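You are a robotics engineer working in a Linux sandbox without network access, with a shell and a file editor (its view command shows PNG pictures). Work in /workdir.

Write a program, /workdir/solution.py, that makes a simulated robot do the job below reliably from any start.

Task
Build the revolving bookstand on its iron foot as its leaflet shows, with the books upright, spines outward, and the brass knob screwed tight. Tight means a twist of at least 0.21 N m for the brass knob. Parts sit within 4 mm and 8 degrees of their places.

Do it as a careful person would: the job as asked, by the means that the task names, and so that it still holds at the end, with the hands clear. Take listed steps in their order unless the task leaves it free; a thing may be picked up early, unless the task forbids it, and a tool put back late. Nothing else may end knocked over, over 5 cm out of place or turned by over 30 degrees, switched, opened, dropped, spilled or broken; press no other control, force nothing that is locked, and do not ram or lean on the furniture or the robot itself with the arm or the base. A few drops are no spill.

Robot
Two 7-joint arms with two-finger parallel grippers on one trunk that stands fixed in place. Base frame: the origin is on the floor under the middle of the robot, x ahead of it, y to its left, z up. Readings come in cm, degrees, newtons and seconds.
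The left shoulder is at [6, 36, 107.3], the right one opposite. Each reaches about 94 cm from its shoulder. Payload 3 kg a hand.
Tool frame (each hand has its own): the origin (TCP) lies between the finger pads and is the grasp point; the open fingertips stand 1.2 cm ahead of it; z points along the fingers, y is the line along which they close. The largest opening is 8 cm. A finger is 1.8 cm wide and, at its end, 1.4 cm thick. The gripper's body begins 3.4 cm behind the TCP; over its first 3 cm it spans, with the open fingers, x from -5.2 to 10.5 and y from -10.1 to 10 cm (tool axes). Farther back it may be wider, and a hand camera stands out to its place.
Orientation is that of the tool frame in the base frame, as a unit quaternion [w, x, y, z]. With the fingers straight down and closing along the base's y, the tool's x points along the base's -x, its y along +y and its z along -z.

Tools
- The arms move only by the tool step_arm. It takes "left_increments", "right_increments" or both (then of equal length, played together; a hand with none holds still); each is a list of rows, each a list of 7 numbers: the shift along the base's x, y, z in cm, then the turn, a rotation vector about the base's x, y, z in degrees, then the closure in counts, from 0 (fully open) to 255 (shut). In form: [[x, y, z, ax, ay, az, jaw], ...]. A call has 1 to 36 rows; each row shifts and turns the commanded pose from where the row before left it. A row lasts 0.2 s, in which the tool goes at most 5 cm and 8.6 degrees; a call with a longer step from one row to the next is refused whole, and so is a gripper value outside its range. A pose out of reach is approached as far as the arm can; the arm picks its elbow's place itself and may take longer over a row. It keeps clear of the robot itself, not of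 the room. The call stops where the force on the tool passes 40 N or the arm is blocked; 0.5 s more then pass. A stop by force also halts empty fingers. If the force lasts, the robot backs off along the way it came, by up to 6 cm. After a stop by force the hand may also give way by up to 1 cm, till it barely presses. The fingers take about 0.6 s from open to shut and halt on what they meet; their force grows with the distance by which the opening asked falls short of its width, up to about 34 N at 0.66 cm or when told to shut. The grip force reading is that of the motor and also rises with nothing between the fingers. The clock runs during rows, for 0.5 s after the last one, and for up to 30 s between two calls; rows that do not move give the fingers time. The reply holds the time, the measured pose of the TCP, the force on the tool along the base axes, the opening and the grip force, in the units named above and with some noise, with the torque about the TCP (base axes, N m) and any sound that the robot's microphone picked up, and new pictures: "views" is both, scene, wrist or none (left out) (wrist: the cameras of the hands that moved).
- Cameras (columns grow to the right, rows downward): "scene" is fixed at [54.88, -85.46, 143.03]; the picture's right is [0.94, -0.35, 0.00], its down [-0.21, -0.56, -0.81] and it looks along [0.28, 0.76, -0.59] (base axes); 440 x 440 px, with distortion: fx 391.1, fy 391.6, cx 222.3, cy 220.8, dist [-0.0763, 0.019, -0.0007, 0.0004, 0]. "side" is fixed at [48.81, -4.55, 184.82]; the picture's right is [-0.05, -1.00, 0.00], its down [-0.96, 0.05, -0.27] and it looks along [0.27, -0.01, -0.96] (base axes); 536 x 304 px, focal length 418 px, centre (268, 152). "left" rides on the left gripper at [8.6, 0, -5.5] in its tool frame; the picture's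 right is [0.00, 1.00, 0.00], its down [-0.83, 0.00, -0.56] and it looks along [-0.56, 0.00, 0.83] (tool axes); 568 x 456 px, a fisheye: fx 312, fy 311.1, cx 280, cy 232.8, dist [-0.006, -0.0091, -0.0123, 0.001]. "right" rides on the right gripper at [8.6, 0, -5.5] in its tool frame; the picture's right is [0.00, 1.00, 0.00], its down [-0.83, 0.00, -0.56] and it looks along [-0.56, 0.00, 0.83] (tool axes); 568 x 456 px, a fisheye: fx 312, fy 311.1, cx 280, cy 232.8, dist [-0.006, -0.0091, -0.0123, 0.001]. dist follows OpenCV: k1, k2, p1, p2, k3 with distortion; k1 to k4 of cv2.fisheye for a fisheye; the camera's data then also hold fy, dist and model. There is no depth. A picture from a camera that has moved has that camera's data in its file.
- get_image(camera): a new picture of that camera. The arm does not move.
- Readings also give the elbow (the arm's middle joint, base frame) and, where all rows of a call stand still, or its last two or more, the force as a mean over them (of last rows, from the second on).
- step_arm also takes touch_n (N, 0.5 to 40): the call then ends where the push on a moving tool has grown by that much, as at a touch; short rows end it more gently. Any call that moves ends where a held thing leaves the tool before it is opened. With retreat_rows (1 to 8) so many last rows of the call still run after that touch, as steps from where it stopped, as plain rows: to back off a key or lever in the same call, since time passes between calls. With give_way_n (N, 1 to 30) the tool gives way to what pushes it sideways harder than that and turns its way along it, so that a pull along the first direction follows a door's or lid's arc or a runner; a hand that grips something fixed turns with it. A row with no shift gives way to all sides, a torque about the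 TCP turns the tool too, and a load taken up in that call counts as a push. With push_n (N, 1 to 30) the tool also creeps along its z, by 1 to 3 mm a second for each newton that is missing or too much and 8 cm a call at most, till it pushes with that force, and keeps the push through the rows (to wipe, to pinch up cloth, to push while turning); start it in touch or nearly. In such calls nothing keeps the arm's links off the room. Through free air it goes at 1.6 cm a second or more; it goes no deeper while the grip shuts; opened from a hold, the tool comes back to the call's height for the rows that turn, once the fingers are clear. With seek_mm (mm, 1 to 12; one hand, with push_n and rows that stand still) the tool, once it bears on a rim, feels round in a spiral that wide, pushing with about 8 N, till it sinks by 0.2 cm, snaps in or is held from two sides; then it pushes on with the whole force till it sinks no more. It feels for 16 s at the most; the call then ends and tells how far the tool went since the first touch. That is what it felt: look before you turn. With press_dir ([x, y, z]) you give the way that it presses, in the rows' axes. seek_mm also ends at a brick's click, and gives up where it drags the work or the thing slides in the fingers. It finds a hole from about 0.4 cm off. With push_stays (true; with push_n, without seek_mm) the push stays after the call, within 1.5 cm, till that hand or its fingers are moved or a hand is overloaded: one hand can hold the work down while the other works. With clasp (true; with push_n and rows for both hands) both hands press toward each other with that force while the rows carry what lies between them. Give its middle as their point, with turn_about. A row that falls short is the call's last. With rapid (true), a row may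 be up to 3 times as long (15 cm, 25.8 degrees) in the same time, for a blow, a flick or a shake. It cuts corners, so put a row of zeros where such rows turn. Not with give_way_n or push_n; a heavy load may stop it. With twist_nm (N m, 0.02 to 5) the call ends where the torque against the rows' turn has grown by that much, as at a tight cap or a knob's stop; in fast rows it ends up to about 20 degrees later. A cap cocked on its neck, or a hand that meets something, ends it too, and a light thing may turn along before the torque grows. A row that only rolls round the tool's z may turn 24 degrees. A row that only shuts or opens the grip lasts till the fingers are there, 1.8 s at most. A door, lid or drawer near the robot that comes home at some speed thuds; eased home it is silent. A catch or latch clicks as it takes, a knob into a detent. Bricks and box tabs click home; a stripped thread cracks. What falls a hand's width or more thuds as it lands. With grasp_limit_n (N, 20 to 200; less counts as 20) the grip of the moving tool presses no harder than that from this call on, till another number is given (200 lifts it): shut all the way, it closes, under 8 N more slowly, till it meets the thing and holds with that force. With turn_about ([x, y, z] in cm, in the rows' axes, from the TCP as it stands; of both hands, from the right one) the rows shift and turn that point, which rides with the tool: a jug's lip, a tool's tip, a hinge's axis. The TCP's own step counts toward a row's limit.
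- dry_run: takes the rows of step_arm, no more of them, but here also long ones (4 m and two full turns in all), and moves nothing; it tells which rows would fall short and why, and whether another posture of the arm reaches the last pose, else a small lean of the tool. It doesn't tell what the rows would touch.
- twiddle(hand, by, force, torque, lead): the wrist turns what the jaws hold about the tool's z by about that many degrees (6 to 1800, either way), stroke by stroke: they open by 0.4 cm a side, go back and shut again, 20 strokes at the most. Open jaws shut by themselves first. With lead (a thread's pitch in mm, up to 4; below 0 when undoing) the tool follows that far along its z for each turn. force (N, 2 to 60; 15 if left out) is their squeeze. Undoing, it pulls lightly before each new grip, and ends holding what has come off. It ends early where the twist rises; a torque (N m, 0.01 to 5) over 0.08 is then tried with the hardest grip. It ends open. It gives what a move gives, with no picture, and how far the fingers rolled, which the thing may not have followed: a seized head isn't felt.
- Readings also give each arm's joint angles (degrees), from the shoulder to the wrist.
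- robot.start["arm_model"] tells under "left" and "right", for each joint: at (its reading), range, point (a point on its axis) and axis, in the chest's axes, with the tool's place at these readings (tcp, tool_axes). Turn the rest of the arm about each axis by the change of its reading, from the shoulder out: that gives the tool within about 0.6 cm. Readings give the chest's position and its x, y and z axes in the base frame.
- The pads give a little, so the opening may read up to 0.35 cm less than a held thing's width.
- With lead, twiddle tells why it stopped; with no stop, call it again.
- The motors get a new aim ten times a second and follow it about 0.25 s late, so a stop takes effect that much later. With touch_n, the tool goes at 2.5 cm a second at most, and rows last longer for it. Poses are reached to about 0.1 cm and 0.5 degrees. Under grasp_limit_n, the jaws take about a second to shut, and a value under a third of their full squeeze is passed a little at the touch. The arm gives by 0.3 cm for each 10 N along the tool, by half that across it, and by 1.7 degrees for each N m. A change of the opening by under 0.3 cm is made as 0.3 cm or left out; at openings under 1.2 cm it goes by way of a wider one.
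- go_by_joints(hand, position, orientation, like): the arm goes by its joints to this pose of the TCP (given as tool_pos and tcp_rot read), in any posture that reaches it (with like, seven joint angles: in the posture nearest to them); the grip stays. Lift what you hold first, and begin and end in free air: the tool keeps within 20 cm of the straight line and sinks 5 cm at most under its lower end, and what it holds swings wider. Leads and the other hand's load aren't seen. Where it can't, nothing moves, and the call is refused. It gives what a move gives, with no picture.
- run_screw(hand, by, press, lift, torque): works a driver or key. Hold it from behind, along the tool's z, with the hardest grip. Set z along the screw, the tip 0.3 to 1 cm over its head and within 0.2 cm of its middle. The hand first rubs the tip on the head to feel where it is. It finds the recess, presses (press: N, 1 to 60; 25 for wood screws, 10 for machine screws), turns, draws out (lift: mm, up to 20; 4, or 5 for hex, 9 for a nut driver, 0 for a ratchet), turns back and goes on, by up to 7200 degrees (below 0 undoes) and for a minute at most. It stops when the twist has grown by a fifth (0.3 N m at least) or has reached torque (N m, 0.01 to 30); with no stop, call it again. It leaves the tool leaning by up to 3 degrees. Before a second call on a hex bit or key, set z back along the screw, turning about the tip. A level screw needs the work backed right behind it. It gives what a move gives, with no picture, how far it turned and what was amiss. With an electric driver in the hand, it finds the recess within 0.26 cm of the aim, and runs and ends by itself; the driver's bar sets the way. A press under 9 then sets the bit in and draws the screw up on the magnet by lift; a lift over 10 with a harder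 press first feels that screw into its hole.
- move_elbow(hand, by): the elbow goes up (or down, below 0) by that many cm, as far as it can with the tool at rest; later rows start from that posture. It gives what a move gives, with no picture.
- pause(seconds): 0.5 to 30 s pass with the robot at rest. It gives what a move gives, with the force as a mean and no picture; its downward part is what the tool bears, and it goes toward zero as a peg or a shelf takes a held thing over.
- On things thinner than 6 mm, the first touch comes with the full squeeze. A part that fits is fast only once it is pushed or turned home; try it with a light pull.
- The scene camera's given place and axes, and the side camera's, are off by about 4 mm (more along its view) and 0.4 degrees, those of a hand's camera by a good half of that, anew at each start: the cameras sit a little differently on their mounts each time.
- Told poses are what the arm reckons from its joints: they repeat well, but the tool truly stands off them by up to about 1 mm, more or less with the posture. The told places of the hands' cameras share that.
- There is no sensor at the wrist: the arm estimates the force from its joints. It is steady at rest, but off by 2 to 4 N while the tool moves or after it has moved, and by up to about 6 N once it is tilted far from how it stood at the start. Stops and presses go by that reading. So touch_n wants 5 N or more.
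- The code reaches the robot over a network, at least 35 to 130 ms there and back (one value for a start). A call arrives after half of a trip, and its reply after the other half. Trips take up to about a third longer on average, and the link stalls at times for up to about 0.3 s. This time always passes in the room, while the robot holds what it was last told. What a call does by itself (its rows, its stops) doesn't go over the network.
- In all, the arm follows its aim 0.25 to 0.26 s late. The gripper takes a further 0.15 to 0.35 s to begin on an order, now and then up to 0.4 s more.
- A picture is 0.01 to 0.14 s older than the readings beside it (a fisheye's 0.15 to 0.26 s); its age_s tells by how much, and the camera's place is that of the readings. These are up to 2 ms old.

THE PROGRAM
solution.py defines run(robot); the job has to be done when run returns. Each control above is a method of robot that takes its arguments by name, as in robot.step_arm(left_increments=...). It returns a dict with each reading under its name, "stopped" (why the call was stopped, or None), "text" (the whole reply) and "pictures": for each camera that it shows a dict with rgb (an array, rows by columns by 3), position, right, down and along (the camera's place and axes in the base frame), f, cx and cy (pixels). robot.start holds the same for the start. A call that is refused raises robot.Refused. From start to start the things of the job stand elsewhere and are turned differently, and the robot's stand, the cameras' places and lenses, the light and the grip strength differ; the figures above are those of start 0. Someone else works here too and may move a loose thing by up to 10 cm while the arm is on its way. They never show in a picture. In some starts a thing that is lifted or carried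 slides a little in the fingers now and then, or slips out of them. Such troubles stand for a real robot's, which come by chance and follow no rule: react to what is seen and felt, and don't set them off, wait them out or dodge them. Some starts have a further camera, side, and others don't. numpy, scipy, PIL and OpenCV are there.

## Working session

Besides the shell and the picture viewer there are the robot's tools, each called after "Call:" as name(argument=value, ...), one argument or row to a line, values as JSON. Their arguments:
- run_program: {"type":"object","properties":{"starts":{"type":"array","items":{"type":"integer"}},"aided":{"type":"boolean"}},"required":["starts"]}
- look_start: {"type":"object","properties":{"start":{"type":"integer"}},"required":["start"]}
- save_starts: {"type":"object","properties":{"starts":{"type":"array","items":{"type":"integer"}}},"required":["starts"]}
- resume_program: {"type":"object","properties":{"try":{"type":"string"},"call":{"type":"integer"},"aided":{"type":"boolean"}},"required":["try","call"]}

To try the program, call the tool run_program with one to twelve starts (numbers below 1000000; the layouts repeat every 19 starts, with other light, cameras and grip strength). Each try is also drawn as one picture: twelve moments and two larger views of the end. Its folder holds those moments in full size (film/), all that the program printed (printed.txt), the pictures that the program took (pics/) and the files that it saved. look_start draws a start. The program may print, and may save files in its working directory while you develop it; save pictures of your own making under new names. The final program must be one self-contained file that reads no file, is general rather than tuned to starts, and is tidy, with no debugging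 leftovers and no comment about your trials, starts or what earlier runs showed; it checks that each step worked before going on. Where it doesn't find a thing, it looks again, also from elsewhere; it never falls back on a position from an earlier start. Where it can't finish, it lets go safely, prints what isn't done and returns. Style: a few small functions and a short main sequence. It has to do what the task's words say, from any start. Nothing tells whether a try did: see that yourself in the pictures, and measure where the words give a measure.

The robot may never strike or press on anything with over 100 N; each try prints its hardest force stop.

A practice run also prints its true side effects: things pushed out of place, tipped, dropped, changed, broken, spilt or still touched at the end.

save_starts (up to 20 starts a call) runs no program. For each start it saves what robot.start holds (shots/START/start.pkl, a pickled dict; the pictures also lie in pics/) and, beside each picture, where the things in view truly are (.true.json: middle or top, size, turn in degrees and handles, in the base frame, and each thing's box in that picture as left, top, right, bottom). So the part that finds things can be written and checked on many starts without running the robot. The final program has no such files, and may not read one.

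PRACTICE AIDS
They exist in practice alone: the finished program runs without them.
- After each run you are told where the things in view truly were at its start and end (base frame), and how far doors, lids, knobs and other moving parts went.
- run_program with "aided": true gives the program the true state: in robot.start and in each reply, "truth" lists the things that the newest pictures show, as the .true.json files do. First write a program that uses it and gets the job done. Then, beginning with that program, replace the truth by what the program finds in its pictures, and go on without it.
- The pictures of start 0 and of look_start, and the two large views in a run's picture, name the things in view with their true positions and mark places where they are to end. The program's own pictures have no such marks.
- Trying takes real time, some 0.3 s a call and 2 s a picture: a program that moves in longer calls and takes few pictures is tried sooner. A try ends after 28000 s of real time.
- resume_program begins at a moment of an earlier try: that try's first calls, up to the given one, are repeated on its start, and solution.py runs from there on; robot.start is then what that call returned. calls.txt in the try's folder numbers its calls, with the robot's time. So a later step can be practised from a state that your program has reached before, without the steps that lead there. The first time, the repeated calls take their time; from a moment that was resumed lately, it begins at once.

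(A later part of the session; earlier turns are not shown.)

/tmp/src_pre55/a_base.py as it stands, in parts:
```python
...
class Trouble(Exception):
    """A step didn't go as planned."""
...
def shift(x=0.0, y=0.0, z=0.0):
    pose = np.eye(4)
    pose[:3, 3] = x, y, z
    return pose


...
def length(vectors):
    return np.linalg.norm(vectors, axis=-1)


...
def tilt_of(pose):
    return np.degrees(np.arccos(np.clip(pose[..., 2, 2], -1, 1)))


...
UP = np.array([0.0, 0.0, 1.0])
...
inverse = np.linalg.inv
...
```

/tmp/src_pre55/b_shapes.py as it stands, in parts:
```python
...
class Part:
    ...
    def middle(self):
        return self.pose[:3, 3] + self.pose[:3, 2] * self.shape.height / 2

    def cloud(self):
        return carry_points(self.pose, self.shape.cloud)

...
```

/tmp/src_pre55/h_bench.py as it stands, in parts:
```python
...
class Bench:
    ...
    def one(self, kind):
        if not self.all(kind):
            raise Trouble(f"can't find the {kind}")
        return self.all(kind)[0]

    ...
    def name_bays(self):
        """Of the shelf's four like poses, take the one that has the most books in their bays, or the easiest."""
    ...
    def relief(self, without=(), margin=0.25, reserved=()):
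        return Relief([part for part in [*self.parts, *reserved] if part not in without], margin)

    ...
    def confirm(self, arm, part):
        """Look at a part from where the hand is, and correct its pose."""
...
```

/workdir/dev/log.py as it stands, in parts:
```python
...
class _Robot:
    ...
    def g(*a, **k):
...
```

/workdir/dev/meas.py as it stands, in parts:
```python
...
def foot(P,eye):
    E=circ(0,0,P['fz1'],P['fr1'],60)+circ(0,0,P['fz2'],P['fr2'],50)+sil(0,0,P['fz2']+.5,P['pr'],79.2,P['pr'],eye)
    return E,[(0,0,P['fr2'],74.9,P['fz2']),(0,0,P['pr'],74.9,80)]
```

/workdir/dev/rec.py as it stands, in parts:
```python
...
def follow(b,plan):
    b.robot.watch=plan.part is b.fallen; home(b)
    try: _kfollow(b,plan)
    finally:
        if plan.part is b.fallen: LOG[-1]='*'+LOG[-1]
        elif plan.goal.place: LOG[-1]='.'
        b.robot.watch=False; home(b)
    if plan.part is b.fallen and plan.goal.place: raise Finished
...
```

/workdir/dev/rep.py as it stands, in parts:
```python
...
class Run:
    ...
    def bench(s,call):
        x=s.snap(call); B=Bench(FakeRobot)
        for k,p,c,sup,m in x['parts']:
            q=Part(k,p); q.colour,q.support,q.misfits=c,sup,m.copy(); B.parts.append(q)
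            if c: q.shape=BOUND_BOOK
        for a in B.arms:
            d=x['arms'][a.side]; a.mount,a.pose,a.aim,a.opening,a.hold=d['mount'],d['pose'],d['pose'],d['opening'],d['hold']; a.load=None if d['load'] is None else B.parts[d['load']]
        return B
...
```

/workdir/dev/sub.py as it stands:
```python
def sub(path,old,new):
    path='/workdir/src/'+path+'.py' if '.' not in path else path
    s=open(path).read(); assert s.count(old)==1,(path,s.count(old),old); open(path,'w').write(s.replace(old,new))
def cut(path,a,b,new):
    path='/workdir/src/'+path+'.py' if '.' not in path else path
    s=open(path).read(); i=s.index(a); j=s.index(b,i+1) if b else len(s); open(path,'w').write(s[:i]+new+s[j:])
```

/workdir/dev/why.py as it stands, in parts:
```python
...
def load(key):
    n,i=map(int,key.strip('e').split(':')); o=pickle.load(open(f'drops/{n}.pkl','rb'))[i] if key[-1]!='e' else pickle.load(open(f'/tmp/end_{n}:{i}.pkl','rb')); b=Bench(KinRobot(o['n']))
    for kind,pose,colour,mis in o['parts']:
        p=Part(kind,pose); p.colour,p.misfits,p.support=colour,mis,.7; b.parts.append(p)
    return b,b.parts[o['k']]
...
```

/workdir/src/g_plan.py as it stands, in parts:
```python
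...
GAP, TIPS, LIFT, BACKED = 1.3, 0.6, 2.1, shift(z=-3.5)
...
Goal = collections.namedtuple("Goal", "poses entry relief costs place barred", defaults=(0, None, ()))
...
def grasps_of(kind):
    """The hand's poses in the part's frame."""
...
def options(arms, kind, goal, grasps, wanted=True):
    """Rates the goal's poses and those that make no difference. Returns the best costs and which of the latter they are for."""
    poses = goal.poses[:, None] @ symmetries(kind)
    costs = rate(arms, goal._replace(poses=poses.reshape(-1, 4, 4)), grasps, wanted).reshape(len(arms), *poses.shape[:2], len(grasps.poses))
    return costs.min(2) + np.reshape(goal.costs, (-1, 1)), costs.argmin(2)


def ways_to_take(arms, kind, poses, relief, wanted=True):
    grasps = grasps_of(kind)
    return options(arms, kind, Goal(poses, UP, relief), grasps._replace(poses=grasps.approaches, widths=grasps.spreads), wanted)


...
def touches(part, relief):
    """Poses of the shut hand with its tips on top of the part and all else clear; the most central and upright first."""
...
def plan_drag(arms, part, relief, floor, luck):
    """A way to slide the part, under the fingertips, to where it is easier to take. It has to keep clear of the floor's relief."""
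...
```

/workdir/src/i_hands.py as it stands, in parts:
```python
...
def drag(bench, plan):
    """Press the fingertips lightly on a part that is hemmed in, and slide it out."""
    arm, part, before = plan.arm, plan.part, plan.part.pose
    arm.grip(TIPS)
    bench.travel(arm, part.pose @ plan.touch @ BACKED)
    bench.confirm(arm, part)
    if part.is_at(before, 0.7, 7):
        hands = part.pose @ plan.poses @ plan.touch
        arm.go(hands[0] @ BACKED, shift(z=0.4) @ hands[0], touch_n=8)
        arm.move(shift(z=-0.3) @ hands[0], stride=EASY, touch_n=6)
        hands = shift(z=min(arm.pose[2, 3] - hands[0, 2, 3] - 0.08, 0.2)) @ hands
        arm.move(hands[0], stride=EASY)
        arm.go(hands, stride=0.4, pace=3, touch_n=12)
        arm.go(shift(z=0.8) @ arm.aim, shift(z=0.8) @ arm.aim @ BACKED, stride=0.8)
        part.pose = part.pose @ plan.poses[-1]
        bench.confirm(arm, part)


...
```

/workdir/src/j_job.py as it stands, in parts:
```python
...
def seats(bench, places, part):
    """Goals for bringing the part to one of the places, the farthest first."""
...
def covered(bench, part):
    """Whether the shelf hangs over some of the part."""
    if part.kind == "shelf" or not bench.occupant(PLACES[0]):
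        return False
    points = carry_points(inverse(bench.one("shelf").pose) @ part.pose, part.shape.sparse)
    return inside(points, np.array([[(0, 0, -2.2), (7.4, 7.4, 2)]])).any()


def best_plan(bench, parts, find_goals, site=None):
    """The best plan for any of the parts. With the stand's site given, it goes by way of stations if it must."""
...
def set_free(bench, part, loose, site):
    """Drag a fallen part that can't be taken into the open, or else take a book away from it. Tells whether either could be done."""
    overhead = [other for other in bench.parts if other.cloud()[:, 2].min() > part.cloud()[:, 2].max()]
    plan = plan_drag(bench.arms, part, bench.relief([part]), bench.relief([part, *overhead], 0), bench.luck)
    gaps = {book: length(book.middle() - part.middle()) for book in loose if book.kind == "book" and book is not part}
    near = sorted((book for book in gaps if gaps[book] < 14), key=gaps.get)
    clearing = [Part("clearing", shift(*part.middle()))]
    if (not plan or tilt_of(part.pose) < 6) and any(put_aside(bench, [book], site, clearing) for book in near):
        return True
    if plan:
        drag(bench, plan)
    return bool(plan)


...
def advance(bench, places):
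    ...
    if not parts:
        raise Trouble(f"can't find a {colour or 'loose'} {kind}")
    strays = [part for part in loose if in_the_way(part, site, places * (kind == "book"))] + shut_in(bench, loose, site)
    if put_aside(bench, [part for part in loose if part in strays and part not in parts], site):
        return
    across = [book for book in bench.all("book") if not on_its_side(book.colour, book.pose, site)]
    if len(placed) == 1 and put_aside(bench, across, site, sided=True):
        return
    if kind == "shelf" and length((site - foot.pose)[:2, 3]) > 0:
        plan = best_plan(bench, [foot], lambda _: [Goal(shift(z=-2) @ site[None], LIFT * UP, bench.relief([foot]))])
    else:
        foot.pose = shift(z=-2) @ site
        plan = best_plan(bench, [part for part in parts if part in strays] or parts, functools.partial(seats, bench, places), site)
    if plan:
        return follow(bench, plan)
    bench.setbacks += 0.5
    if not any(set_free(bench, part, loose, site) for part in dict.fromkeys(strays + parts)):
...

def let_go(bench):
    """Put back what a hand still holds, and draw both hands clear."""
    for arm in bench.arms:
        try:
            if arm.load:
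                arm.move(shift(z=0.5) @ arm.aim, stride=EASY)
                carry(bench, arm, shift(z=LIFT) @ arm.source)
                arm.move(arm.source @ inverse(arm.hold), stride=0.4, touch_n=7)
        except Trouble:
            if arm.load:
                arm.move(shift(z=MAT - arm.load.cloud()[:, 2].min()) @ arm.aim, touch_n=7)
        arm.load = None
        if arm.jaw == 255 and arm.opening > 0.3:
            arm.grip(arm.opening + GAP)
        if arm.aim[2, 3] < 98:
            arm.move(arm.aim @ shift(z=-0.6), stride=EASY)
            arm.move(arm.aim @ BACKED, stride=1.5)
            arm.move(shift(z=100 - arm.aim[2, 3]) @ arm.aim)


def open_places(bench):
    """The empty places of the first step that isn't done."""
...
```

```bash
cd /workdir && cat dev/rec.py && cat dev/rall.sh dev/kl.sh dev/sub.py dev/why.py dev/why2.py | head -120
```

```text
"""python3 rec.py [-v] tag (all|half0|half1|fails:tag|n:i ...) [kind=..] : recovery from sampled drops"""
import kin,phys,io
from kin import *
from dv import picture,tile
IMS=[]
A=[a for a in sys.argv[1:] if a[0]!='-']; tag=A[0]; kinds=[a[5:] for a in A if a.startswith('kind=')]
D={(n,i):o for n in range(38,57) for i,o in enumerate(pickle.load(open(f'drops/{n}.pkl','rb')))}
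if os.path.exists('drops/real.pkl'): D.update({(0,i):o for i,o in enumerate(pickle.load(open('drops/real.pkl','rb')))})
keys=list(D)
for a in A[1:]:
    if a.startswith('fails:'): F={k for f in glob.glob(f'drops/res_{a[6:]}*.pkl') for k,r in pickle.load(open(f,'rb')).items() if r['out']!='ok' or r['hits']}; keys=[k for k in keys if k in F]
    elif a.startswith('half'): keys=keys[int(a[4])::2]
named=[tuple(map(int,a.split(':'))) for a in A[1:] if a[0].isdigit()]
keys=[k for k in named or keys if not kinds or D[k]['parts'][D[k]['k']][0] in kinds]
def state(b,q):
    t=tilt_of(q.pose); z=q.cloud()[:,2].min()
    s='up' if t<4 else 'flat' if (abs(t-90)<4 and (q.shape.period==0 or np.abs(q.pose[2,:2]).max()>.997)) else 'lean'
    near=b.occupant(PLACES[0]) and np.abs(carry_points(inverse(b.one('shelf').pose),q.cloud())[:,:2]).max(1).min()<12
    return ('off' if z<73 else s+('-high' if z>MAT+1.5 else ''))+('-near' if near else '')
_check=KinRobot.check; _travel=Bench.travel; _kfollow=G['follow']; RES={}
class Finished(Exception): pass
def travel(self,arm,end,alone=True):
    if self.robot.watch: return _travel(self,arm,end,alone)
    arm.aim=arm.pose=self.robot.pose[arm.side]=end
    if arm.load: arm.load.pose=end@arm.hold
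def home(b):
    for a in b.arms: a.aim=a.pose=b.robot.pose[a.side]=hand_pose(48,48*a.sign,105)
def follow(b,plan):
    b.robot.watch=plan.part is b.fallen; home(b)
    try: _kfollow(b,plan)
    finally:
        if plan.part is b.fallen: LOG[-1]='*'+LOG[-1]
        elif plan.goal.place: LOG[-1]='.'
        b.robot.watch=False; home(b)
    if plan.part is b.fallen and plan.goal.place: raise Finished
_drag=G['drag']
def drag(b,plan):
    b.robot.watch=True; home(b); q=plan.part; before=q.middle(); b.robot.dragging=q; lean=state(b,q)[:4]
    LOG.append('%s%s:drag%.0f%s'%('*'*(q is b.fallen),q.kind[:3],length((plan.poses[-1]@shift(z=q.shape.height/2))[:3,3]-UP*q.shape.height/2),'(lean)'*(lean=='lean')))
    try: _drag(b,plan)
    finally: b.robot.dragging=None; b.robot.watch=False; home(b)
    if lean=='lean' or b.relief([q],0).clearance(q.pose[None],q.shape.sparse)>.1: q.pose=phys.settle(q,[p for p in b.parts if p is not q])
    MOVES.append((before,q.middle()))
G['drag']=drag
G['follow']=follow; Bench.travel=travel
KinRobot.check=lambda s,side: s.watch and _check(s,side)
def survey(self):
    self.surveyed=True
    if buf.getvalue().count('\n')>0: raise SystemError(buf.getvalue()[:30])
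Bench.survey=survey
for key in keys:
    o=D[key]; R=KinRobot(o['n']); R.watch=False; LOG.clear(); MOVES.clear(); t0=time.time(); S={}
    def init(self,robot):
        kin._init(self,robot); robot.bench=self; home(self)
        for kind,pose,colour,mis in o['parts']:
            p=Part(kind,pose); p.colour,p.misfits,p.support=colour,mis,.7; self.parts.append(p)
        self.fallen=self.parts[o['k']]; S['state']=state(self,self.fallen)
        if named: S['c']=self.fallen.twin(); IMS.append(picture(self,self.fallen,'%d:%d'%key+' (%.0f,%.0f,%.0f)'%tuple(self.fallen.middle()),o['held']))
        if 'off' in S['state']: raise SystemError('off')
        if self.fallen in self.placed() or S['state']=='up': raise Finished
    Bench.__init__=init; buf=io.StringIO()
    try:
        with contextlib.redirect_stdout(sys.stdout if VERB else buf): G['run'](R)
        out='ok' if 'Done.' in buf.getvalue() else 'FAIL '+buf.getvalue().split('\n')[0][:40]
    except Finished: out='ok'
    except SystemError as e: out='FAIL %s'%e
    RES[key]=r=dict(kind=R.bench.fallen.kind,state=S['state'],out=out,log=' '.join(LOG).replace('. ','.'),hits=[(k[0].split('>')[0],*k[2:],v) for k,v in R.hits.items()],cpu=time.time()-t0)
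    if named:
        pickle.dump(dict(n=o['n'],k=R.bench.parts.index(R.bench.fallen),parts=[(p.kind,p.pose,p.colour,p.misfits) for p in R.bench.parts]),open('/tmp/end_%d:%d.pkl'%key,'wb'))
        print('%d:%d'%key,r['kind'],r['state'],r['out'][:20],r['log'],*r['hits'],'%.0fs'%r['cpu'])
        if '-e' in sys.argv: IMS[-1]=picture(R.bench,R.bench.fallen,'%d:%d end'%key+' (%.0f,%.0f,%.0f)'%tuple(R.bench.fallen.middle()),shift(*S['c'].middle()))
        cv2.imwrite('/workdir/v/a.png',tile(IMS,5))
    else: pickle.dump(RES,open(f'drops/res_{tag}.pkl','wb'))
#!/bin/sh
# rall.sh tag [selectors]
cd /workdir/dev; t=$1; shift; rm -f drops/res_$t?.pkl; export OMP_NUM_THREADS=1
(timeout ${T:-570} python3 rec.py ${t}0 "$@" half0 & timeout ${T:-570} python3 rec.py ${t}1 "$@" half1; wait) 2>&1 | tail -4; python3 recs.py $t -h | cut -c1-700
cd /workdir/dev; export OMP_NUM_THREADS=1; (python3 kin.py -l 38 39 40 41 42 43 44 45 46 > /tmp/k0.txt 2>&1 & python3 kin.py -l 47 48 49 50 51 52 53 54 55 56 > /tmp/k1.txt 2>&1; wait); cat /tmp/k0.txt /tmp/k1.txt | grep -v Done | sed 's/:ok//g; s/:aside/~/g; s/Ldiv Ldiv Ldiv Ldiv/DD/; s/boo/b/g; s/pos/p/g; s/ calls [0-9]* pics [0-9]*//; s/ sim [0-9]*//' | cut -c1-220
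def sub(path,old,new):
    path='/workdir/src/'+path+'.py' if '.' not in path else path
    s=open(path).read(); assert s.count(old)==1,(path,s.count(old),old); open(path,'w').write(s.replace(old,new))
def cut(path,a,b,new):
    path='/workdir/src/'+path+'.py' if '.' not in path else path
    s=open(path).read(); i=s.index(a); j=s.index(b,i+1) if b else len(s); open(path,'w').write(s[:i]+new+s[j:])
import kin
from kin import *
def load(key):
    n,i=map(int,key.strip('e').split(':')); o=pickle.load(open(f'drops/{n}.pkl','rb'))[i] if key[-1]!='e' else pickle.load(open(f'/tmp/end_{n}:{i}.pkl','rb')); b=Bench(KinRobot(o['n']))
    for kind,pose,colour,mis in o['parts']:
        p=Part(kind,pose); p.colour,p.misfits,p.support=colour,mis,.7; b.parts.append(p)
    return b,b.parts[o['k']]
if __name__=='__main__':
  for key in sys.argv[1:]:
    b,q=load(key); rel=b.relief([q,*b.all('book')])
    if not q.shape.period: q.pose=levelled(q.pose)
    g=grasps_of(q.kind); H=((q.pose@symmetries(q.kind))[:,None]@g.approaches); W=np.broadcast_to(g.spreads,H.shape[:2]); sl=np.broadcast_to(~np.isclose(g.approaches[:,2,1],0),H.shape[:2])
    f=(180-tilt_of(H)<62)&(np.abs(H[...,2,1])<np.where(sl,.15,.55)); H,W=H[f],W[f]; out=[]
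    for a in b.arms:
        r=a.reaches(H)&a.reaches(H@BACKED)&a.reaches(shift(z=1)@H); w=rel.under_wrist(a,H)
        l=np.array([lifts(h[None],x,rel)[0]<=np.abs(h[2,:3])@(0.9,0,1.22)-.2 if k else False for h,x,k in zip(H,W,r)])
        out.append('%s reach %d +hand %d +wrist %d best %.1f'%(a.side[0],r.sum(),l.sum(),(l&(w>0)).sum(),w[l].max() if l.any() else -99))
        T=touches(q,rel); r=a.reaches(T,1.5); w=rel.under_wrist(a,T); out.append('(touch %d %d %.1f)'%(r.sum(),(r&(w>0)).sum(),w[r].max() if r.any() else -99))
    print(key,q.middle()[:2],*out)
from why import *
for key in sys.argv[1:]:
    b,q=load(key); q.pose=levelled(q.pose); g=grasps_of(q.kind); site=b.one('shelf').pose; b.name_bays()
    st=stations(b,q,site); L,_=options(b.arms,q.kind,st,g,g.spreads==g.widths)
    name=lambda i:'%.1f/%d'%(g.poses[i,2,3],round(np.degrees(np.arctan2(g.poses[i,0,2],-g.poses[i,2,2]))))
    print(key,'stations',len(st.poses),[sorted({name(i) for i in np.nonzero(np.isfinite(L[a]).any(0)&g.final)[0]}) for a in (0,1)])
    for goal in seats(b,open_places(b),q):
        C,_=options(b.arms,q.kind,goal,g,g.spreads==g.widths)
        print('  ',goal.poses[0,:2,3],[' '.join(name(i) for i in np.nonzero(np.isfinite(C[a,0]))[0]) for a in (0,1)])
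```

```bash
cd /workdir/dev && cat > _e.py <<'EOF'
from sub import *
cut('j_job','    if kind == "shelf" and length((site - foot.pose)','def let_go','''    urgent, find_seats = [part for part in parts if part in strays] or parts, functools.partial(seats, bench, places)
    if kind == "shelf" and length((site - foot.pose)[:2, 3]) > 0:
        plan = best_plan(bench, [foot], lambda _: [Goal(shift(z=-2) @ site[None], LIFT * UP, bench.relief([foot]))])
    else:
        foot.pose = shift(z=-2) @ site
        plan = best_plan(bench, urgent, find_seats, site)
    if not plan:
        bench.setbacks += 0.5
        if any(set_free(bench, part, loose, site) for part in dict.fromkeys(strays + urgent)):
            return
        plan = best_plan(bench, [part for part in parts if part not in urgent], find_seats, site)
    if not plan:
        raise Trouble(f"no way to take the {parts[0]} to its place")
    follow(bench, plan)


''')
sub('j_job','''    plan = plan_drag(bench.arms, part, bench.relief([part]), bench.relief([part, *overhead], 0), bench.luck)
''','''    slender = part.kind in ("divider", "post") and tilt_of(part.pose) < 20
    plan = not slender and plan_drag(bench.arms, part, bench.relief([part]), bench.relief([part, *overhead], 0), bench.luck)
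''')
sub('i_hands','''        part.pose = part.pose @ plan.poses[-1]
        bench.confirm(arm, part)
''','''        part.pose, bench.surveyed = part.pose @ plan.poses[-1], False
''')
EOF
python3 _e.py; sed -i 's/for h,x,k in zip(H,W,r)\])/for h,x,k in zip(H,W,r)],dtype=bool)/' why.py; export OMP_NUM_THREADS=1; (timeout 500 python3 rec.py -e x 49:23 51:9 39:3 55:0 48:1 41:4 42:6 42:18 44:20 46:29 53:0 50:9 40:27 2>&1 | cut -c1-260 | tail -20)
```

```text
49:23 divider up-high-near FAIL no way to take  Lboo:aside 1s
51:9 divider up-high-near FAIL no way to take  Lboo:aside Lboo:aside 1s
39:3 divider lean-near FAIL no way to take  Lboo:aside .. 3s
55:0 divider lean-near FAIL no way to take  Rboo:aside ... 4s
48:1 divider lean-near FAIL no way to take  . 1s
41:4 divider flat-near FAIL no way to take  Lboo:aside 4s
42:6 divider flat ok *div:drag3 *div:drag3 .Lboo:aside *div:drag6 Lboo:aside *Ldiv:aside(45) *Ldiv:ok 10s
42:18 divider flat-near FAIL no way to take  *div:drag3 *div:drag13 . 4s
44:20 book flat-near FAIL no way to take  Rboo:aside(30) Rboo:aside(30) ........Lboo:aside(15) Rboo:aside(15) . 14s
46:29 book flat-near ok *boo:drag6 *boo:drag3 *Rboo:aside Rboo:aside .*Lboo:aside(30) *Rboo:ok ('pick', 'unreachable', 'roll', 10) ('carry', 'unreachable', 'roll', 10) ('carry', 'unreachable', 7) ('set_down', 'hand', 'post', 2) ('set_down', 'hand', 'post', 6) 
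53:0 book flat FAIL no way to take  Rboo:aside Rfoo:aside .Rboo:aside Rboo:aside(15) ............. 15s
50:9 knob up-near FAIL no way to take  Rboo:aside Lboo:aside Lboo:aside(15) ................. 8s
40:27 top lean-near FAIL Not in place: t *top:drag9(lean) *top:drag3(lean) *top:drag3(lean) *top:drag3(lean) *top:drag3(lean) *top:drag3(lean) *top:drag3(lean) *top:drag3(lean) *top:drag3(lean) *top:drag3(lean) *top:drag3(lean) *top:drag3(lean) *top:drag3(lean
```

View /workdir/v/a.png

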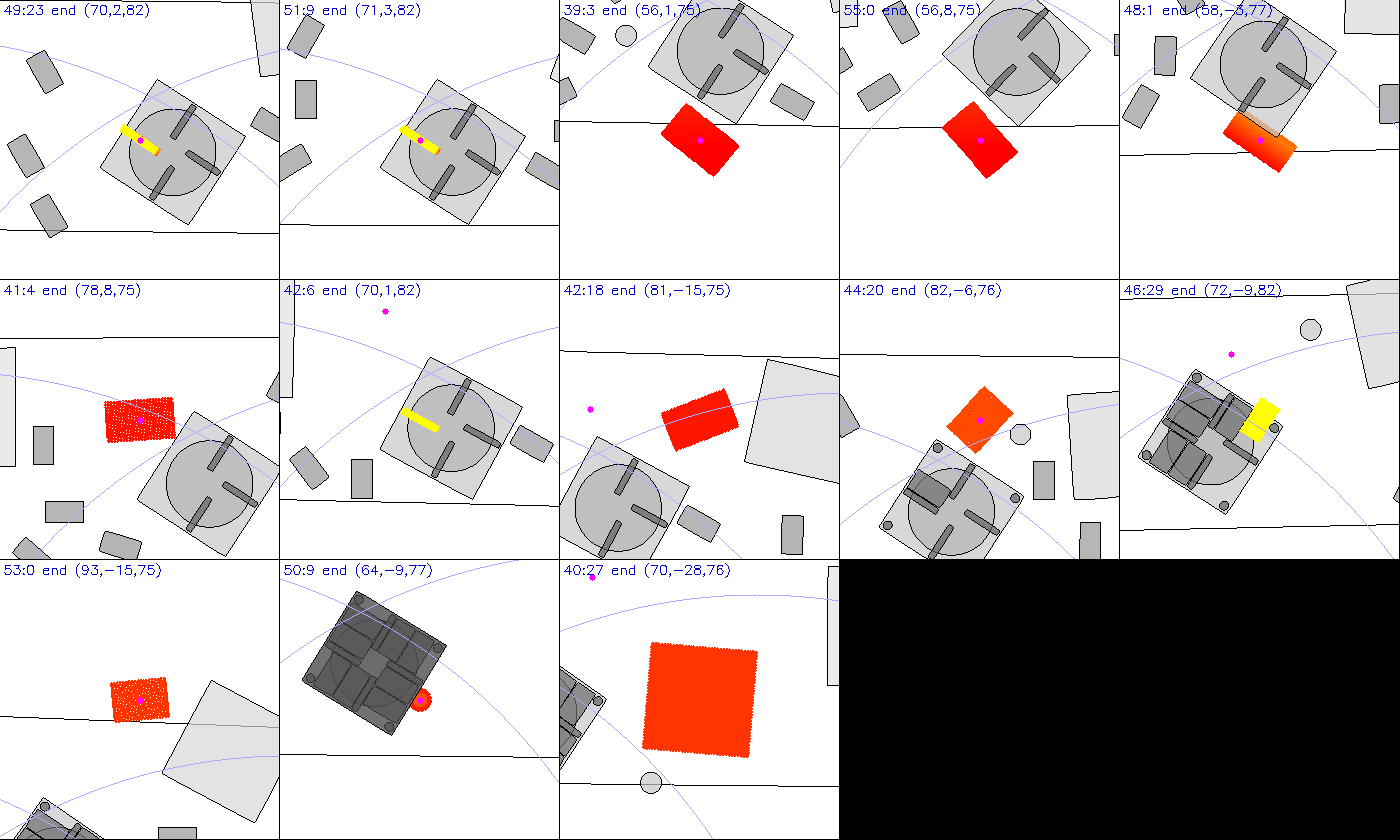

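```bash
cd /workdir/dev && export OMP_NUM_THREADS=1 && cat > _a.py <<'EOF'
from why import *
for key in ('49:23','51:9'):
    b,q=load(key); b.name_bays(); sh=b.one('shelf')
    print(key,(inverse(sh.pose)@q.pose)[:3,3],tilt_of(q.pose),covered(b,q))
    t=ways_to_take(b.arms,q.kind,q.pose[None],b.relief([q]))[0]; g=grasps_of(q.kind)
    print(' take',[np.nonzero(np.isfinite(t[a,0]))[0] for a in (0,1)], np.nonzero(g.final)[0])
    for goal in seats(b,open_places(b),q):
        C,_=options(b.arms,q.kind,goal,g); print(' seat',[np.nonzero(np.isfinite(C[a,0]))[0] for a in (0,1)])
for key in ('39:3','55:0','48:1'):
    b,q=load(key); b.name_bays()
    overhead = [other for other in b.parts if other.cloud()[:, 2].min() > q.cloud()[:, 2].max()]
    print(key,q.middle(),tilt_of(q.pose),q.cloud()[:,2].min(),q.cloud()[:,2].max(),q.cloud()[:,0].min(),[o.kind for o in overhead],covered(b,q),len(touches(q,b.relief([q]))))
    t=ways_to_take(b.arms,q.kind,q.pose[None],b.relief([q]))[0]; print(' take',[np.nonzero(np.isfinite(t[a,0]))[0] for a in (0,1)])
EOF
python3 _a.py 2>&1 | cut -c1-250 | tail -20
```

```text
49:23 [ 4.59  1.05 -0.09] 3.5644443549627 True
 take [array([ 0,  1,  2,  3,  4,  5,  6,  7,  8,  9, 10, 11, 12, 13, 14, 53, 60, 66, 67, 68, 69, 70, 71, 73, 74, 75, 76]), array([ 6,  7,  8,  9, 10, 11, 12, 14, 69, 70, 71])] [ 0  1  2  3  4  5  6  7  8  9 10 11 12 13 14]
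 seat [array([ 6,  7,  8,  9, 10, 11, 12, 13, 14]), array([], dtype=int64)]
51:9 [ 4.57  1.07 -0.08] 3.5122353882091746 True
 take [array([ 0,  1,  2,  3,  4,  5,  6,  7,  8,  9, 10, 11, 12, 13, 14, 66, 67, 68, 69, 70, 71, 73, 74, 75, 76]), array([ 6,  7,  8,  9, 10, 11, 12, 13, 14, 69, 70, 71])] [ 0  1  2  3  4  5  6  7  8  9 10 11 12 13 14]
 seat [array([ 6,  7,  8,  9, 10, 11, 12, 13, 14]), array([], dtype=int64)]
39:3 [56.33  0.94 74.76] 96.19553385543799 73.47467521908827 76.03855585658657 51.21847986970705 ['shelf', 'divider'] False 798
 take [array([], dtype=int64), array([], dtype=int64)]
55:0 [55.94  8.25 74.9 ] 99.65462170796826 73.34285631527943 76.45299949469221 50.58084788122754 ['shelf'] False 1049
 take [array([], dtype=int64), array([], dtype=int64)]
48:1 [57.72 -2.51 77.03] 90.31522056646955 74.70756178493693 79.36191320651072 53.24203945617796 [] False 82
 take [array([], dtype=int64), array([], dtype=int64)]
```

```bash
cd /workdir/dev && timeout 575 sh kl.sh
```

```text
38 cpu 44 carried 270 site [68.5 -0. ] 51 Rb~ Rfoo~ Lshe Rb~ Rb~(15) DD Rp Rp Rp(15) Rp Lb~ Lb Rb Lb Lb Rb Rb Rb~ Rb Rb Rtop(15) Rkno
39 cpu 60 carried 292 site [69. -2.] 57 Rb~ Rb~ Rkno~(30) Rfoo~(15) Lshe(15) Rb~ Rb~(15) DD Rp Rp Rp(15) Rp Lb~ Lb Lb Lb Lb Rb Rb Rb Rb~ Rb Rtop Rkno
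40 cpu 47 carried 270 site [68. -4.] 146 Rb~ Lb~ Rfoo~ Lshe(15) Rb~(15) Rb~(15) DD Rp Rp Rp Rp(15) Rb Rb Lb Lb Lb Lb Rb Rb~(30) Rb Rtop Rkno
41 cpu 48 carried 268 site [69. -2.] 147 Rb~ Rb~ Rfoo~(15) Lshe Rb~ Rb~(15) DD Rp Rp Rp(15) Rp Rb Rb Lb Lb Lb Lb Rb Rb Rtop(15) Rkno
42 cpu 55 carried 282 site [68.5 -3. ] 152 Rb~ Lb~ Rb~ Rfoo~ Lshe(15) Rb~(15) Rb~(15) DD Rp Rp Rp(15) Rp Rb Rb Lb Lb Lb Lb~ Lb Rb Rb Rtop Rkno
43 cpu 57 carried 270 site [69. -2.] 147 Rb~ Rb~ Lb~ Rfoo~(15) Lshe Rb~(15) Lb~(15) DD Rp Rp Rp(15) Rp Rb Rb Lb Lb Lb Lb Rb Rb Rtop Rkno
44 cpu 45 carried 287 site [69. -2.] -33 Rb~ Rfoo~ Lshe Lb~ Rb~(30) Rb~(30) Lb~(15) DD Rp Rp Rp(15) Rp Lb Lb Rb Rb~ Rb Rb Rb~(15) Rb Lb Lb Rtop Rkno
45 cpu 47 carried 275 site [68. -4.] -114 Rb~ Rb~ Rfoo~(30) Lshe(15) Rb~ Rb~(15) DD Rp Rp Rp(15) Rp Rb Rb~ Rb Rb Rb Lb Lb Lb Lb Rtop Rkno
46 cpu 45 carried 282 site [69. -2.] 57 Rb~ Rfoo~(15) Lshe Lb~ Rb~ Rb~(30) DD Rp Rp Rp(15) Rp Lb Lb Lb Lb Rb Rb~ Rb Rb Rb Rtop(15) Rkno~(15) Rkno
47 cpu 50 carried 284 site [68.5  2. ] -132 Lb~ Rfoo~ Rb~ Lshe Lb~ Rb~ Lb~(30) DD Rp Rp Rp(15) Rp Rb Rb Rb Rb Lb~ Lb Lb Lb Lb Rtop(15) Rkno
48 cpu 64 carried 310 site [68.5 -3. ] 56 Lb~ Rb~ Lkno~(15) Rfoo~(30) Lshe Lb~ Rb~ Rb~(15) DD Rp Rp Rp(15) Rp Lb Lb~ Lb Lb Lb Rb Rb Rb Rb Rtop Lkno
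49 cpu 63 carried 281 site [68.5 -3. ] 57 Rb~ Rb~ Lkno~ Rfoo~(30) Lshe Lb~ Lb~(30) DD Rp Rp Rp(15) Rp Lb Lb Lb Lb Rb Rb Rb Rb~ Rb Rtop(15) Lkno
50 cpu 67 carried 297 site [69. -2.] -121 Lb~ Rb~ Rfoo~(30) Lshe Lkno~(15) Rb~ Lb~ Lb~(15) DD Rp Rp Rp(15) Rp Rb Rb Rb Rb Lb Lb Lb Lb Rtop(15) Lkno
51 cpu 48 carried 283 site [69. -2.] 57 Rb~ Rb~ Rfoo~(15) Lshe Lb~ Lb~ Rb~(15) DD Rp Rp Rp(15) Rp Lb Lb Lb Lb Rb Rb Rb Rb Rtop Rkno
52 cpu 47 carried 275 site [69. -2.] 57 Rb~ Rb~(60) Rfoo~ Lshe Lb~ Lb~(30) DD Rp Rp Rp(15) Rp Lb Lb Lb Lb Rb Rb Rb Rb Rtop(15) Rkno
53 cpu 59 carried 279 site [68.5 -3. ] 56 Rb~ Lb~ Rb~(30) Rb~ Rfoo~ Lshe Rb~ Rb~(15) DD Rp Rp Rp(15) Rp Lb Lb Lb Lb Rb Rb Rb Rb Rtop(15) Lkno
54 cpu 48 carried 305 site [69. -2.] 57 Rfoo~(30) Lshe Rb~(15) Rb~ DD Rp Rp Rp(15) Rp Lb Lb~ Lb Lb Lb~ Lb Rb Lb~ Rb Lb~ Rb Rb~ Rb Rtop(15) Rkno
55 cpu 48 carried 303 site [68.5  3. ] 46 Lb~ Rb~ Rfoo~ Lshe Rb~(30) Lb~(30) DD Rp Rp Rp(15) Rp Lb~ Lb Lb~ Lb Lb Lb Rb Rb Rb~(30) Rb Rb Rtop(15) Rkno
    HIT ('carry>travel', 'right', 'unreachable') 5
    HIT ('carry>travel', 'right', 'unreachable', 'roll') 4
    HIT ('pick>travel', 'right', 'unreachable') 2
56 cpu 40 carried 268 site [69. -2.] 57 Rb~ Rfoo~ Lshe Lb~ Lb~ Rb~(15) DD Rp Rp Rp(15) Rp Rb Lb Lb Lb Rb Rb Rb Rb Rtop Rkno
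```

```bash
cd /workdir && cat dev/log.py dev/t5.py dev/build.sh dev/st.py | cut -c1-260
```

```text
# ======== DEV LOGGING ========
import pickle as _pk, traceback as _tb, time as _time, sys as _sys
np.set_printoptions(precision=2, suppress=True, linewidth=200)
_L = open("log.txt", "w"); _S = {"t": 0, "call": 0, "pic": 0, "depth": 0, "bench": None, "snaps": [], "truth": []}
def _log(*a):
    _L.write("%4.0f c%d %s%s\n" % (_S["t"], _S["call"], " " * _S["depth"], " ".join(map(str, a)))); _L.flush()
def _pp(p):
    return "[%.2f %.2f %.2f y%.1f t%.1f]" % (*p[:3, 3], yaw_of(p) if p[2, 2] > -.5 else yaw_of(p @ FINGERS_DOWN), min(tilt_of(p), 180 - tilt_of(p)))
def _snap(tag, view=None):
    b = _S["bench"]
    _S["snaps"].append(dict(tag=tag, call=_S["call"], pic=_S["pic"], t=_S["t"], parts=[(q.kind, q.pose, q.colour, q.support, q.misfits.copy()) for q in b.parts], truth=_S["truth"],
        arms={a.side: dict(mount=a.mount, pose=a.pose, opening=a.opening, hold=a.hold, load=b.parts.index(a.load) if a.load in b.parts else None) for a in b.arms}))
class _Robot:
    def __init__(s, r):
        s.r, s.Refused, s.start = r, r.Refused, dict(r.start)
        if "_ARM_MODEL" in globals(): s.start.setdefault("arm_model", _ARM_MODEL)
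    def __getattr__(s, name):
        def call(**k):
            rep = getattr(s.r, name)(**k); _S["call"] += 1
            if _S["call"] > globals().get("_MAX_CALLS", 1500): raise _Stop()
            _S["t"] = rep.get("time", _S["t"]) or _S["t"]
            if rep.get("truth"):
                _S["truth"] = rep["truth"]; _S.setdefault("truths", []).append((_S["call"], rep["truth"]))
            if name == "get_image":
                _S["pic"] += 1; _S.setdefault("pics", []).append(dict(call=_S["call"], side=k["camera"], hand={a.side: (a.pose, a.opening) for a in _S["bench"].arms}[k["camera"]]))
            elif name == "step_arm":
                side = "left" if "left_increments" in k else "right"
                heard = [l for l in rep["text"].split("\n") if "heard" in l]
                heard += [l[l.index("row"):] for l in rep["text"].split("\n") if "out of reach" in l]
                J = rep[side + "_joint angles"]; _S.setdefault("joints", []).append((_S["call"], side, J, rep[side + "_tool_pos"]))
                if rep["stopped"] or heard or _S.get("verbose"): _log("  *", side[0], len(k[side + "_increments"]), (rep["stopped"] or "").split("; the commanded")[0].replace("the force on the tool changed by as much as was asked","TOUCH").replace("stopped in 
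            else:
                _log("  *", name, k, rep["stopped"], [l for l in rep["text"].split("\n") if "heard" in l or "roll" in l])
            return rep
        return call
def _wrap(owner, name, before=None, after=None):
    f = getattr(owner, name) if owner else globals()[name]
    def g(*a, **k):
        if before: _log(name, before(*a, **k))
        _S["depth"] += 1
        try: r = f(*a, **k)
        except Trouble as e:
            if before and not getattr(e, "logged", 0): e.logged = 1; _log("!!", name, e)
            raise
        finally: _S["depth"] -= 1
        if after: _log(" ->", name, after(r, *a, **k)); _snap(name)
        return r
    setattr(owner, name, g) if owner else globals().__setitem__(name, g)
def _truth(q, back=0):
    T = _S["truth"] + [x for c, t in _S.get("truths", []) if back and c > _S["call"] - back for x in t]
    c = [x for x in T if q.kind in x["name"]]
    if not c: return ""
    x = min(c, key=lambda x: length(q.middle() - x["centre"])); d = q.middle() - x["centre"]
    return "T%s" % d if length(d) < 3 else ""
def _desc(q, back=0): return "%s %s s%.2f/%.0f %s" % (q, _pp(q.pose), q.support, q.seen, _truth(q, back))
def _hold(arm):
    if not arm.load: return ""
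    return "dhold %s" % np.round(np.r_[(arm.hold - _S["hold0"])[:3, 3], step_between(_S["hold0"], arm.hold)[3:]], 2)
def _rel(bench, arm, base):
    places = [p for p in PLACES if p.kind == arm.load.kind]
    r = min((inverse(base.pose @ p.pose) @ arm.load.pose for p in places), key=lambda r: length(r[:2, 3]))
    return "rel %s" % _pp(r)
def _pick_after(r, bench, plan):
    _S["hold0"] = plan.arm.hold
    return "%s o%.2f %s" % (r, plan.arm.opening, _pp(plan.arm.pose))
_wrap(None, "follow", lambda b, p: "%s %s %s cost %.1f %s -> %s" % (p.arm.side, p.part, "PLACE" if p.goal.place else "ASIDE", p.cost, _pp(p.part.pose), _pp(p.pose)))
_wrap(None, "drag", lambda b, p: "DRAG %s %s %s -> %s touch %s" % (p.arm.side, p.part, _pp(p.part.pose), _pp(p.part.pose @ p.poses[-1]), _pp(p.part.pose @ p.touch)))
_wrap(None, "pick", lambda b, p: "w%.1f s%.1f g%s" % (p.width, p.spread, p.grasp[:3, 3]), _pick_after)
_wrap(None, "look_at_load", None, lambda r, b, a: "s%.2f/%.0f %s" % (a.load.support, a.load.seen, _hold(a)))
_wrap(None, "sight", None, lambda r, b, a, base: "%s | %s" % (_desc(base), _rel(b, a, base)))
_wrap(None, "steer", None, lambda r, a, pose: "err %s" % step_between(a.load.pose, pose))
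if "height_over" in globals(): _wrap(None, "height_over", None, lambda r, b, a, base, seat: "%.2f" % r[0])
for _n in ("insert", "slide_in", "push_home", "turn_stand", "screw_on", "set_down", "let_go", "steady_stand"):
    if _n in globals(): _wrap(None, _n, lambda *a, **k: "")
_wrap(Bench, "follow_shelf", None, lambda r, b, *a: _desc(b.one("shelf"))) if globals().get("_FS") else 0
_wrap(Bench, "check", None, lambda r, b, a, q, p: _desc(q))
_wrap(Bench, "confirm", None, lambda r, b, a, q, *p: _desc(q))
_wrap(Bench, "recognise", lambda b, v: "%d views" % len(v), lambda r, b, v: "%s placed %d; weak/tilted: %s" % (r, len(b.placed()), "; ".join(_desc(q, 26) for q in b.parts if q.support < SURE - .05 or 2 < tilt_of(q.pose) < 178)))
class _Stop(Exception): pass
_let_go = let_go
def let_go(bench, *a):
    _log("TROUBLE", _sys.exc_info()[1])
    _S["troubles"] = _S.get("troubles", 0) + 1
    if _S["troubles"] > globals().get("_MAX_TROUBLES", 0): raise _Stop()
    return _let_go(bench, *a)
_init = Bench.__init__
def _binit(self, robot): _init(self, robot); _S["bench"] = self
Bench.__init__ = _binit
_run = run
def run(robot):
    t0 = _time.process_time()
    try: (globals().get("dev_run") or _run)(_Robot(robot))
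    except _Stop: _log("STOPPED at trouble")
    except BaseException: _log(_tb.format_exc()); raise
    finally:
        _log("END cpu %.0f pics %d" % (_time.process_time() - t0, _S["pic"]))
        if _S["bench"]: _snap("end")
        _pk.dump(dict(snaps=_S["snaps"], pics=_S.get("pics"), truths=_S.get("truths"), joints=_S.get("joints")), open("state.pkl", "wb"))
_MAX_TROUBLES = 8
#!/bin/sh
# usage: dev/build.sh out [extra files]
out=$1; shift; cd /workdir; cat src/[a-z]_*.py "$@" > $out
"""attempt heights per part: st.py RUN"""
import sys,glob,re
for d in sorted(glob.glob(f'/workdir/runs/{sys.argv[1]}*')):
    out=[]
    for l in open(d+'/log.txt'):
        m=re.search(r'follow (\w)\w+ (?:(\w)\w+ )?(\w+) (PLACE|ASIDE)',l)
        if m: out.append(' '+m[1].upper()+(m[2].upper() if m[2] else m[3][:2])+('~' if m[4]=='ASIDE' else ''))
        m=re.search(r'height_over ([-.\d]+)',l)
        if m and float(m[1])>.29: out.append('(%.1f)'%float(m[1]))
        if 'TOUCH' in l and out and re.match(r' [LR][RGBY]',[o for o in out if o[0]==' '][-1]): out.append('!')
        if 'DRAG' in l: out.append(' DRAG')
        if 'TROUBLE' in l: out.append('<%s %s>'%(l.split()[1],l.split('TROUBLE')[1].strip()[:46]))
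        if 'heard' in l: out.append('<%s %s>'%(l.split()[1],l.split('heard:')[1].split('[')[0].strip()))
        m=re.search(r'recognise (\d+) views',l)
        if m: out.append(' v'+m[1])
        if 'END' in l or 'Error' in l: out.append(' '+l.strip())
    print(d.split('/')[-1][4:],''.join(out)[:1400])
```

```bash
cd /workdir/dev && cat kin.py | cut -c1-240
```

```text
"""kinematic harness: python3 dev/kin.py [-v] starts..."""
import sys,traceback
from off import *
import off
G=off.__dict__
VERB='-v' in sys.argv
class Refused(Exception): pass
class KinRobot:
    Refused=Refused
    def __init__(s,n):
        s.start=pickle.load(open(f'/workdir/shots/{n%19 if not os.path.exists(f"/workdir/shots/{n}") else n}/start.pkl','rb'))
        s.pose={}; s.open={'left':8.,'right':8.}; s.t=0; s.calls=0; s.pics=0; s.hits={}; s.carried=0
        for side in('left','right'): s.pose[side]=Arm(s,side).pose
    def reply(s,stopped=None):
        r={'stopped':stopped,'time':s.t,'text':''}
        for side,p in s.pose.items():
            x,y,z,w=Rotation.from_matrix(p[:3,:3]).as_quat()
            r.update({side+'_tcp_rot':[w,x,y,z],side+'_tool_pos':list(p[:3,3]),side+'_opening':s.open[side],side+'_ft_force':[0,0,0],side+'_ft_torque':[0,0,0],side+'_joint angles':[0]*7,side+'_gripper_force':0})
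        return r
    def note(s,key):
        key=(s.doing,)+key; s.hits[key]=s.hits.get(key,0)+1
    def check(s,side):
        arm=next(a for a in s.bench.arms if a.side==side); p=s.pose[side]
        if not arm.reaches(p,0.1) and '-r' in sys.argv and (len(LOG),s.doing)!=getattr(s,'lastr',0): s.lastr=len(LOG),s.doing; print('   ',LOG[-1:],s.doing,side,p[:3,3],'yaw %.0f lean %.0f'%(arm.coordinates(p)[5],180-tilt_of(p)),np.round(ar
        if not arm.reaches(p,0.1) and (arm.posture(p)[1]>14 or '-r' in sys.argv): s.note((side,'unreachable',*[w for w,b in zip(('span','bend','roll'),(arm.posture(p)[0]>71.8,arm.posture(p)[1]<14,not arm.roll_range[0]+8<arm.posture(p)[2]<ar
        boxes=hand_boxes(s.open[side])
        for q in s.bench.parts:
            if q is arm.load or q is getattr(s,'dragging',0): continue
            if length(q.middle()-p[:3,3])<q.shape.radius+22:
                pts=carry_points(inverse(p)@q.pose,q.shape.sparse)
                if inside(pts,boxes,-0.12 if s.jaw<255 else -0.2).any() and not('push_home' in s.doing and q.kind=='book') and not(s.doing=='pick' and s.jaw==255): s.note((side,'hand',q.kind))
                if arm.load and length(q.middle()-p[:3,3])<q.shape.radius+14 and 'insert' not in s.doing and 'screw' not in s.doing and 'turn_stand' not in s.doing:
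                    pts=carry_points(inverse(q.pose)@p@arm.hold,arm.load.shape.sparse)
                    if inside(pts,q.shape.cores,-0.15).any() and 'rack' not in q.kind and q.kind!='mat': s.note((side,'load',arm.load.kind,q.kind))
        o='left' if side=='right' else 'right'
        if length(s.pose[o][:3,3]-p[:3,3])<35 and inside(carry_points(inverse(s.pose[o])@p,hand_cloud(8.)),hand_boxes(s.open[o]),.6).any(): s.note((side,'other hand'))
    def step_arm(s,left_increments=None,right_increments=None,**o):
        side,rows=('left',left_increments) if left_increments else ('right',right_increments)
        s.calls+=1; s.t+=.6; assert 1<=len(rows)<=36
        s.doing='>'.join(f.name for f in traceback.extract_stack() if f.name in('pick','carry','insert','screw_on','turn_stand','push_home','slide_in','release','set_down','park','tour','steady_stand','travel','drag'))
        arm=next(a for a in s.bench.arms if a.side==side)
        for r in rows:
            r=np.array(r); roll=abs(r[3:6]@s.pose[side][:3,2])>length(r[3:6])*.9999
            assert length(r[:3])<=5 and length(r[3:6])<=(24 if roll else 8.6),(r,s.doing)
            s.t+=max(.2,length(r[:3])/2.5) if 'touch_n' in o else .2
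            if arm.load: s.carried+=max(.2,length(r[:3])/2.5) if 'touch_n' in o else .2
            s.jaw=r[6]; want=8*(1-r[6]/255)
            if r[6]==255 and s.open[side]>want:
                fr=sys._getframe()
                while fr and 'plan' not in fr.f_locals: fr=fr.f_back
                if not arm.load and fr: s.open[side]=float(fr.f_locals['plan'].width)
            else: s.open[side]=want
            s.pose[side]=nudged(s.pose[side],r[:6]); s.check(side)
        return s.reply()
    def get_image(s,camera): s.pics+=1; s.t+=.1; return {'pictures':{camera:None}}
    def twiddle(s,**k): s.t+=20; s.open[k['hand']]=3.8; return s.reply('the twist at the wrist rose to the torque asked for')
class DView:
    def __init__(s,*a): pass
    def explain(s,*a): pass
def dfit(parts,*a,**k):
    for p in parts: p.support,p.seen=.7,30
def install(n,edit=None):
    def recognise(self,views):
        if not self.parts:
            for kind,pose,colour,mis in pickle.load(open(f'/workdir/dev/lay/{n}.pkl','rb')):
                p=Part(kind,pose); p.colour,p.misfits,p.support=colour,mis,.7; self.parts.append(p)
            if edit: edit(self)
        self.name_bays(); return True
    Bench.recognise=recognise
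G.update(View=DView,fit=dfit,read_book=lambda *a:None)
LOG=[]
_follow=G['follow']; _init=Bench.__init__; _push=G['push_home']
def init(self,robot): _init(self,robot); robot.bench=self
Bench.__init__=init
def follow(bench,plan):
    h=plan.pose@plan.grasp
    if not plan.goal.place: MOVES.append((plan.part.pose[:3,3],plan.pose[:3,3]))
    LOG.append('%s%s:%s%s'%(plan.arm.side[0].upper(),plan.part.kind[:3],'ok' if plan.goal.place else 'aside','(%d)'%round(180-tilt_of(h)) if tilt_of(h)<178 else ''))
    if VERB: print(LOG[-1],'cost %.1f'%plan.cost,plan.part.pose[:3,3],'->',plan.pose[:3,3],'t=%.0f'%bench.robot.t,flush=True)
    if len(LOG)>60 or (len(LOG)>4 and len(set(LOG[-4:]))==1 and 'aside' in LOG[-1]): raise SystemError('loop')
    return _follow(bench,plan)
G['follow']=follow
_drag0=G['drag']
def drag0(b,plan):
    if 'rec.py' not in sys.argv[0]: LOG.append('DRAG')
    return _drag0(b,plan)
G['drag']=drag0
def draw(b,name):
    im=np.full((50*9,105*9,3),255,np.uint8); px=lambda P:np.int32(np.c_[(45-P[:,1])*9,(100-P[:,0])*9])
    col={'red':(0,0,255),'blue':(255,0,0),'green':(0,160,0),'yellow':(0,190,220)}
    ps=[p for p in b.parts if p.kind!='table']
    if b.occupant(PLACES[0]):
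        op=[p for p in BOOK_PLACES if not b.occupant(p)]; ms=room_for(b.one('shelf').pose,op)[1:]
        for m,p in zip(ms,op): m.colour=p.colour
        ps+=ms
    for p in ps:
        h=cv2.convexHull(px(p.cloud()))
        if p.kind=='book': cv2.fillConvexPoly(im,h,col[p.colour]); cv2.circle(im,tuple(px(carry_points(p.pose,np.array([[2.7,0,4]])))[0].tolist()),4,(0,0,0),-1)
        else: cv2.polylines(im,[h],True,col.get(p.colour,(0,0,0)))
    for a in b.arms: cv2.circle(im,tuple(px(a.shoulder[None])[0].tolist()),int(79*9),(170,170,170))
    for a,c in MOVES: cv2.arrowedLine(im,*[tuple(q) for q in px(np.array([a,c])).tolist()],(200,0,200),1,tipLength=.05)
    cv2.imwrite(f'/workdir/v/k{name}.png',im)
MOVES=[]
def go(n,edit=None):
    MOVES.clear()
    LOG.clear(); install(n,edit); R=KinRobot(n); t0=time.time()
    try: G['run'](R)
    except SystemError as e: print('LOOP')
    except Exception: traceback.print_exc()
    print(n,'cpu %.0f sim %.0f carried %.0f calls %d pics %d site'%(time.time()-t0,R.t,R.carried,R.calls,R.pics),R.bench.one('foot').pose[:2,3],round(yaw_of(R.bench.one('shelf').pose)),' '.join(LOG) if '-l' in sys.argv else 'aside %s'%' '.j
    for k,v in R.hits.items(): print('    HIT',k,v)
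    draw(R.bench,n); sys.stdout.flush(); return R
if __name__=='__main__':
    for n in [int(a) for a in sys.argv[1:] if a[0]!='-']: go(n)
```

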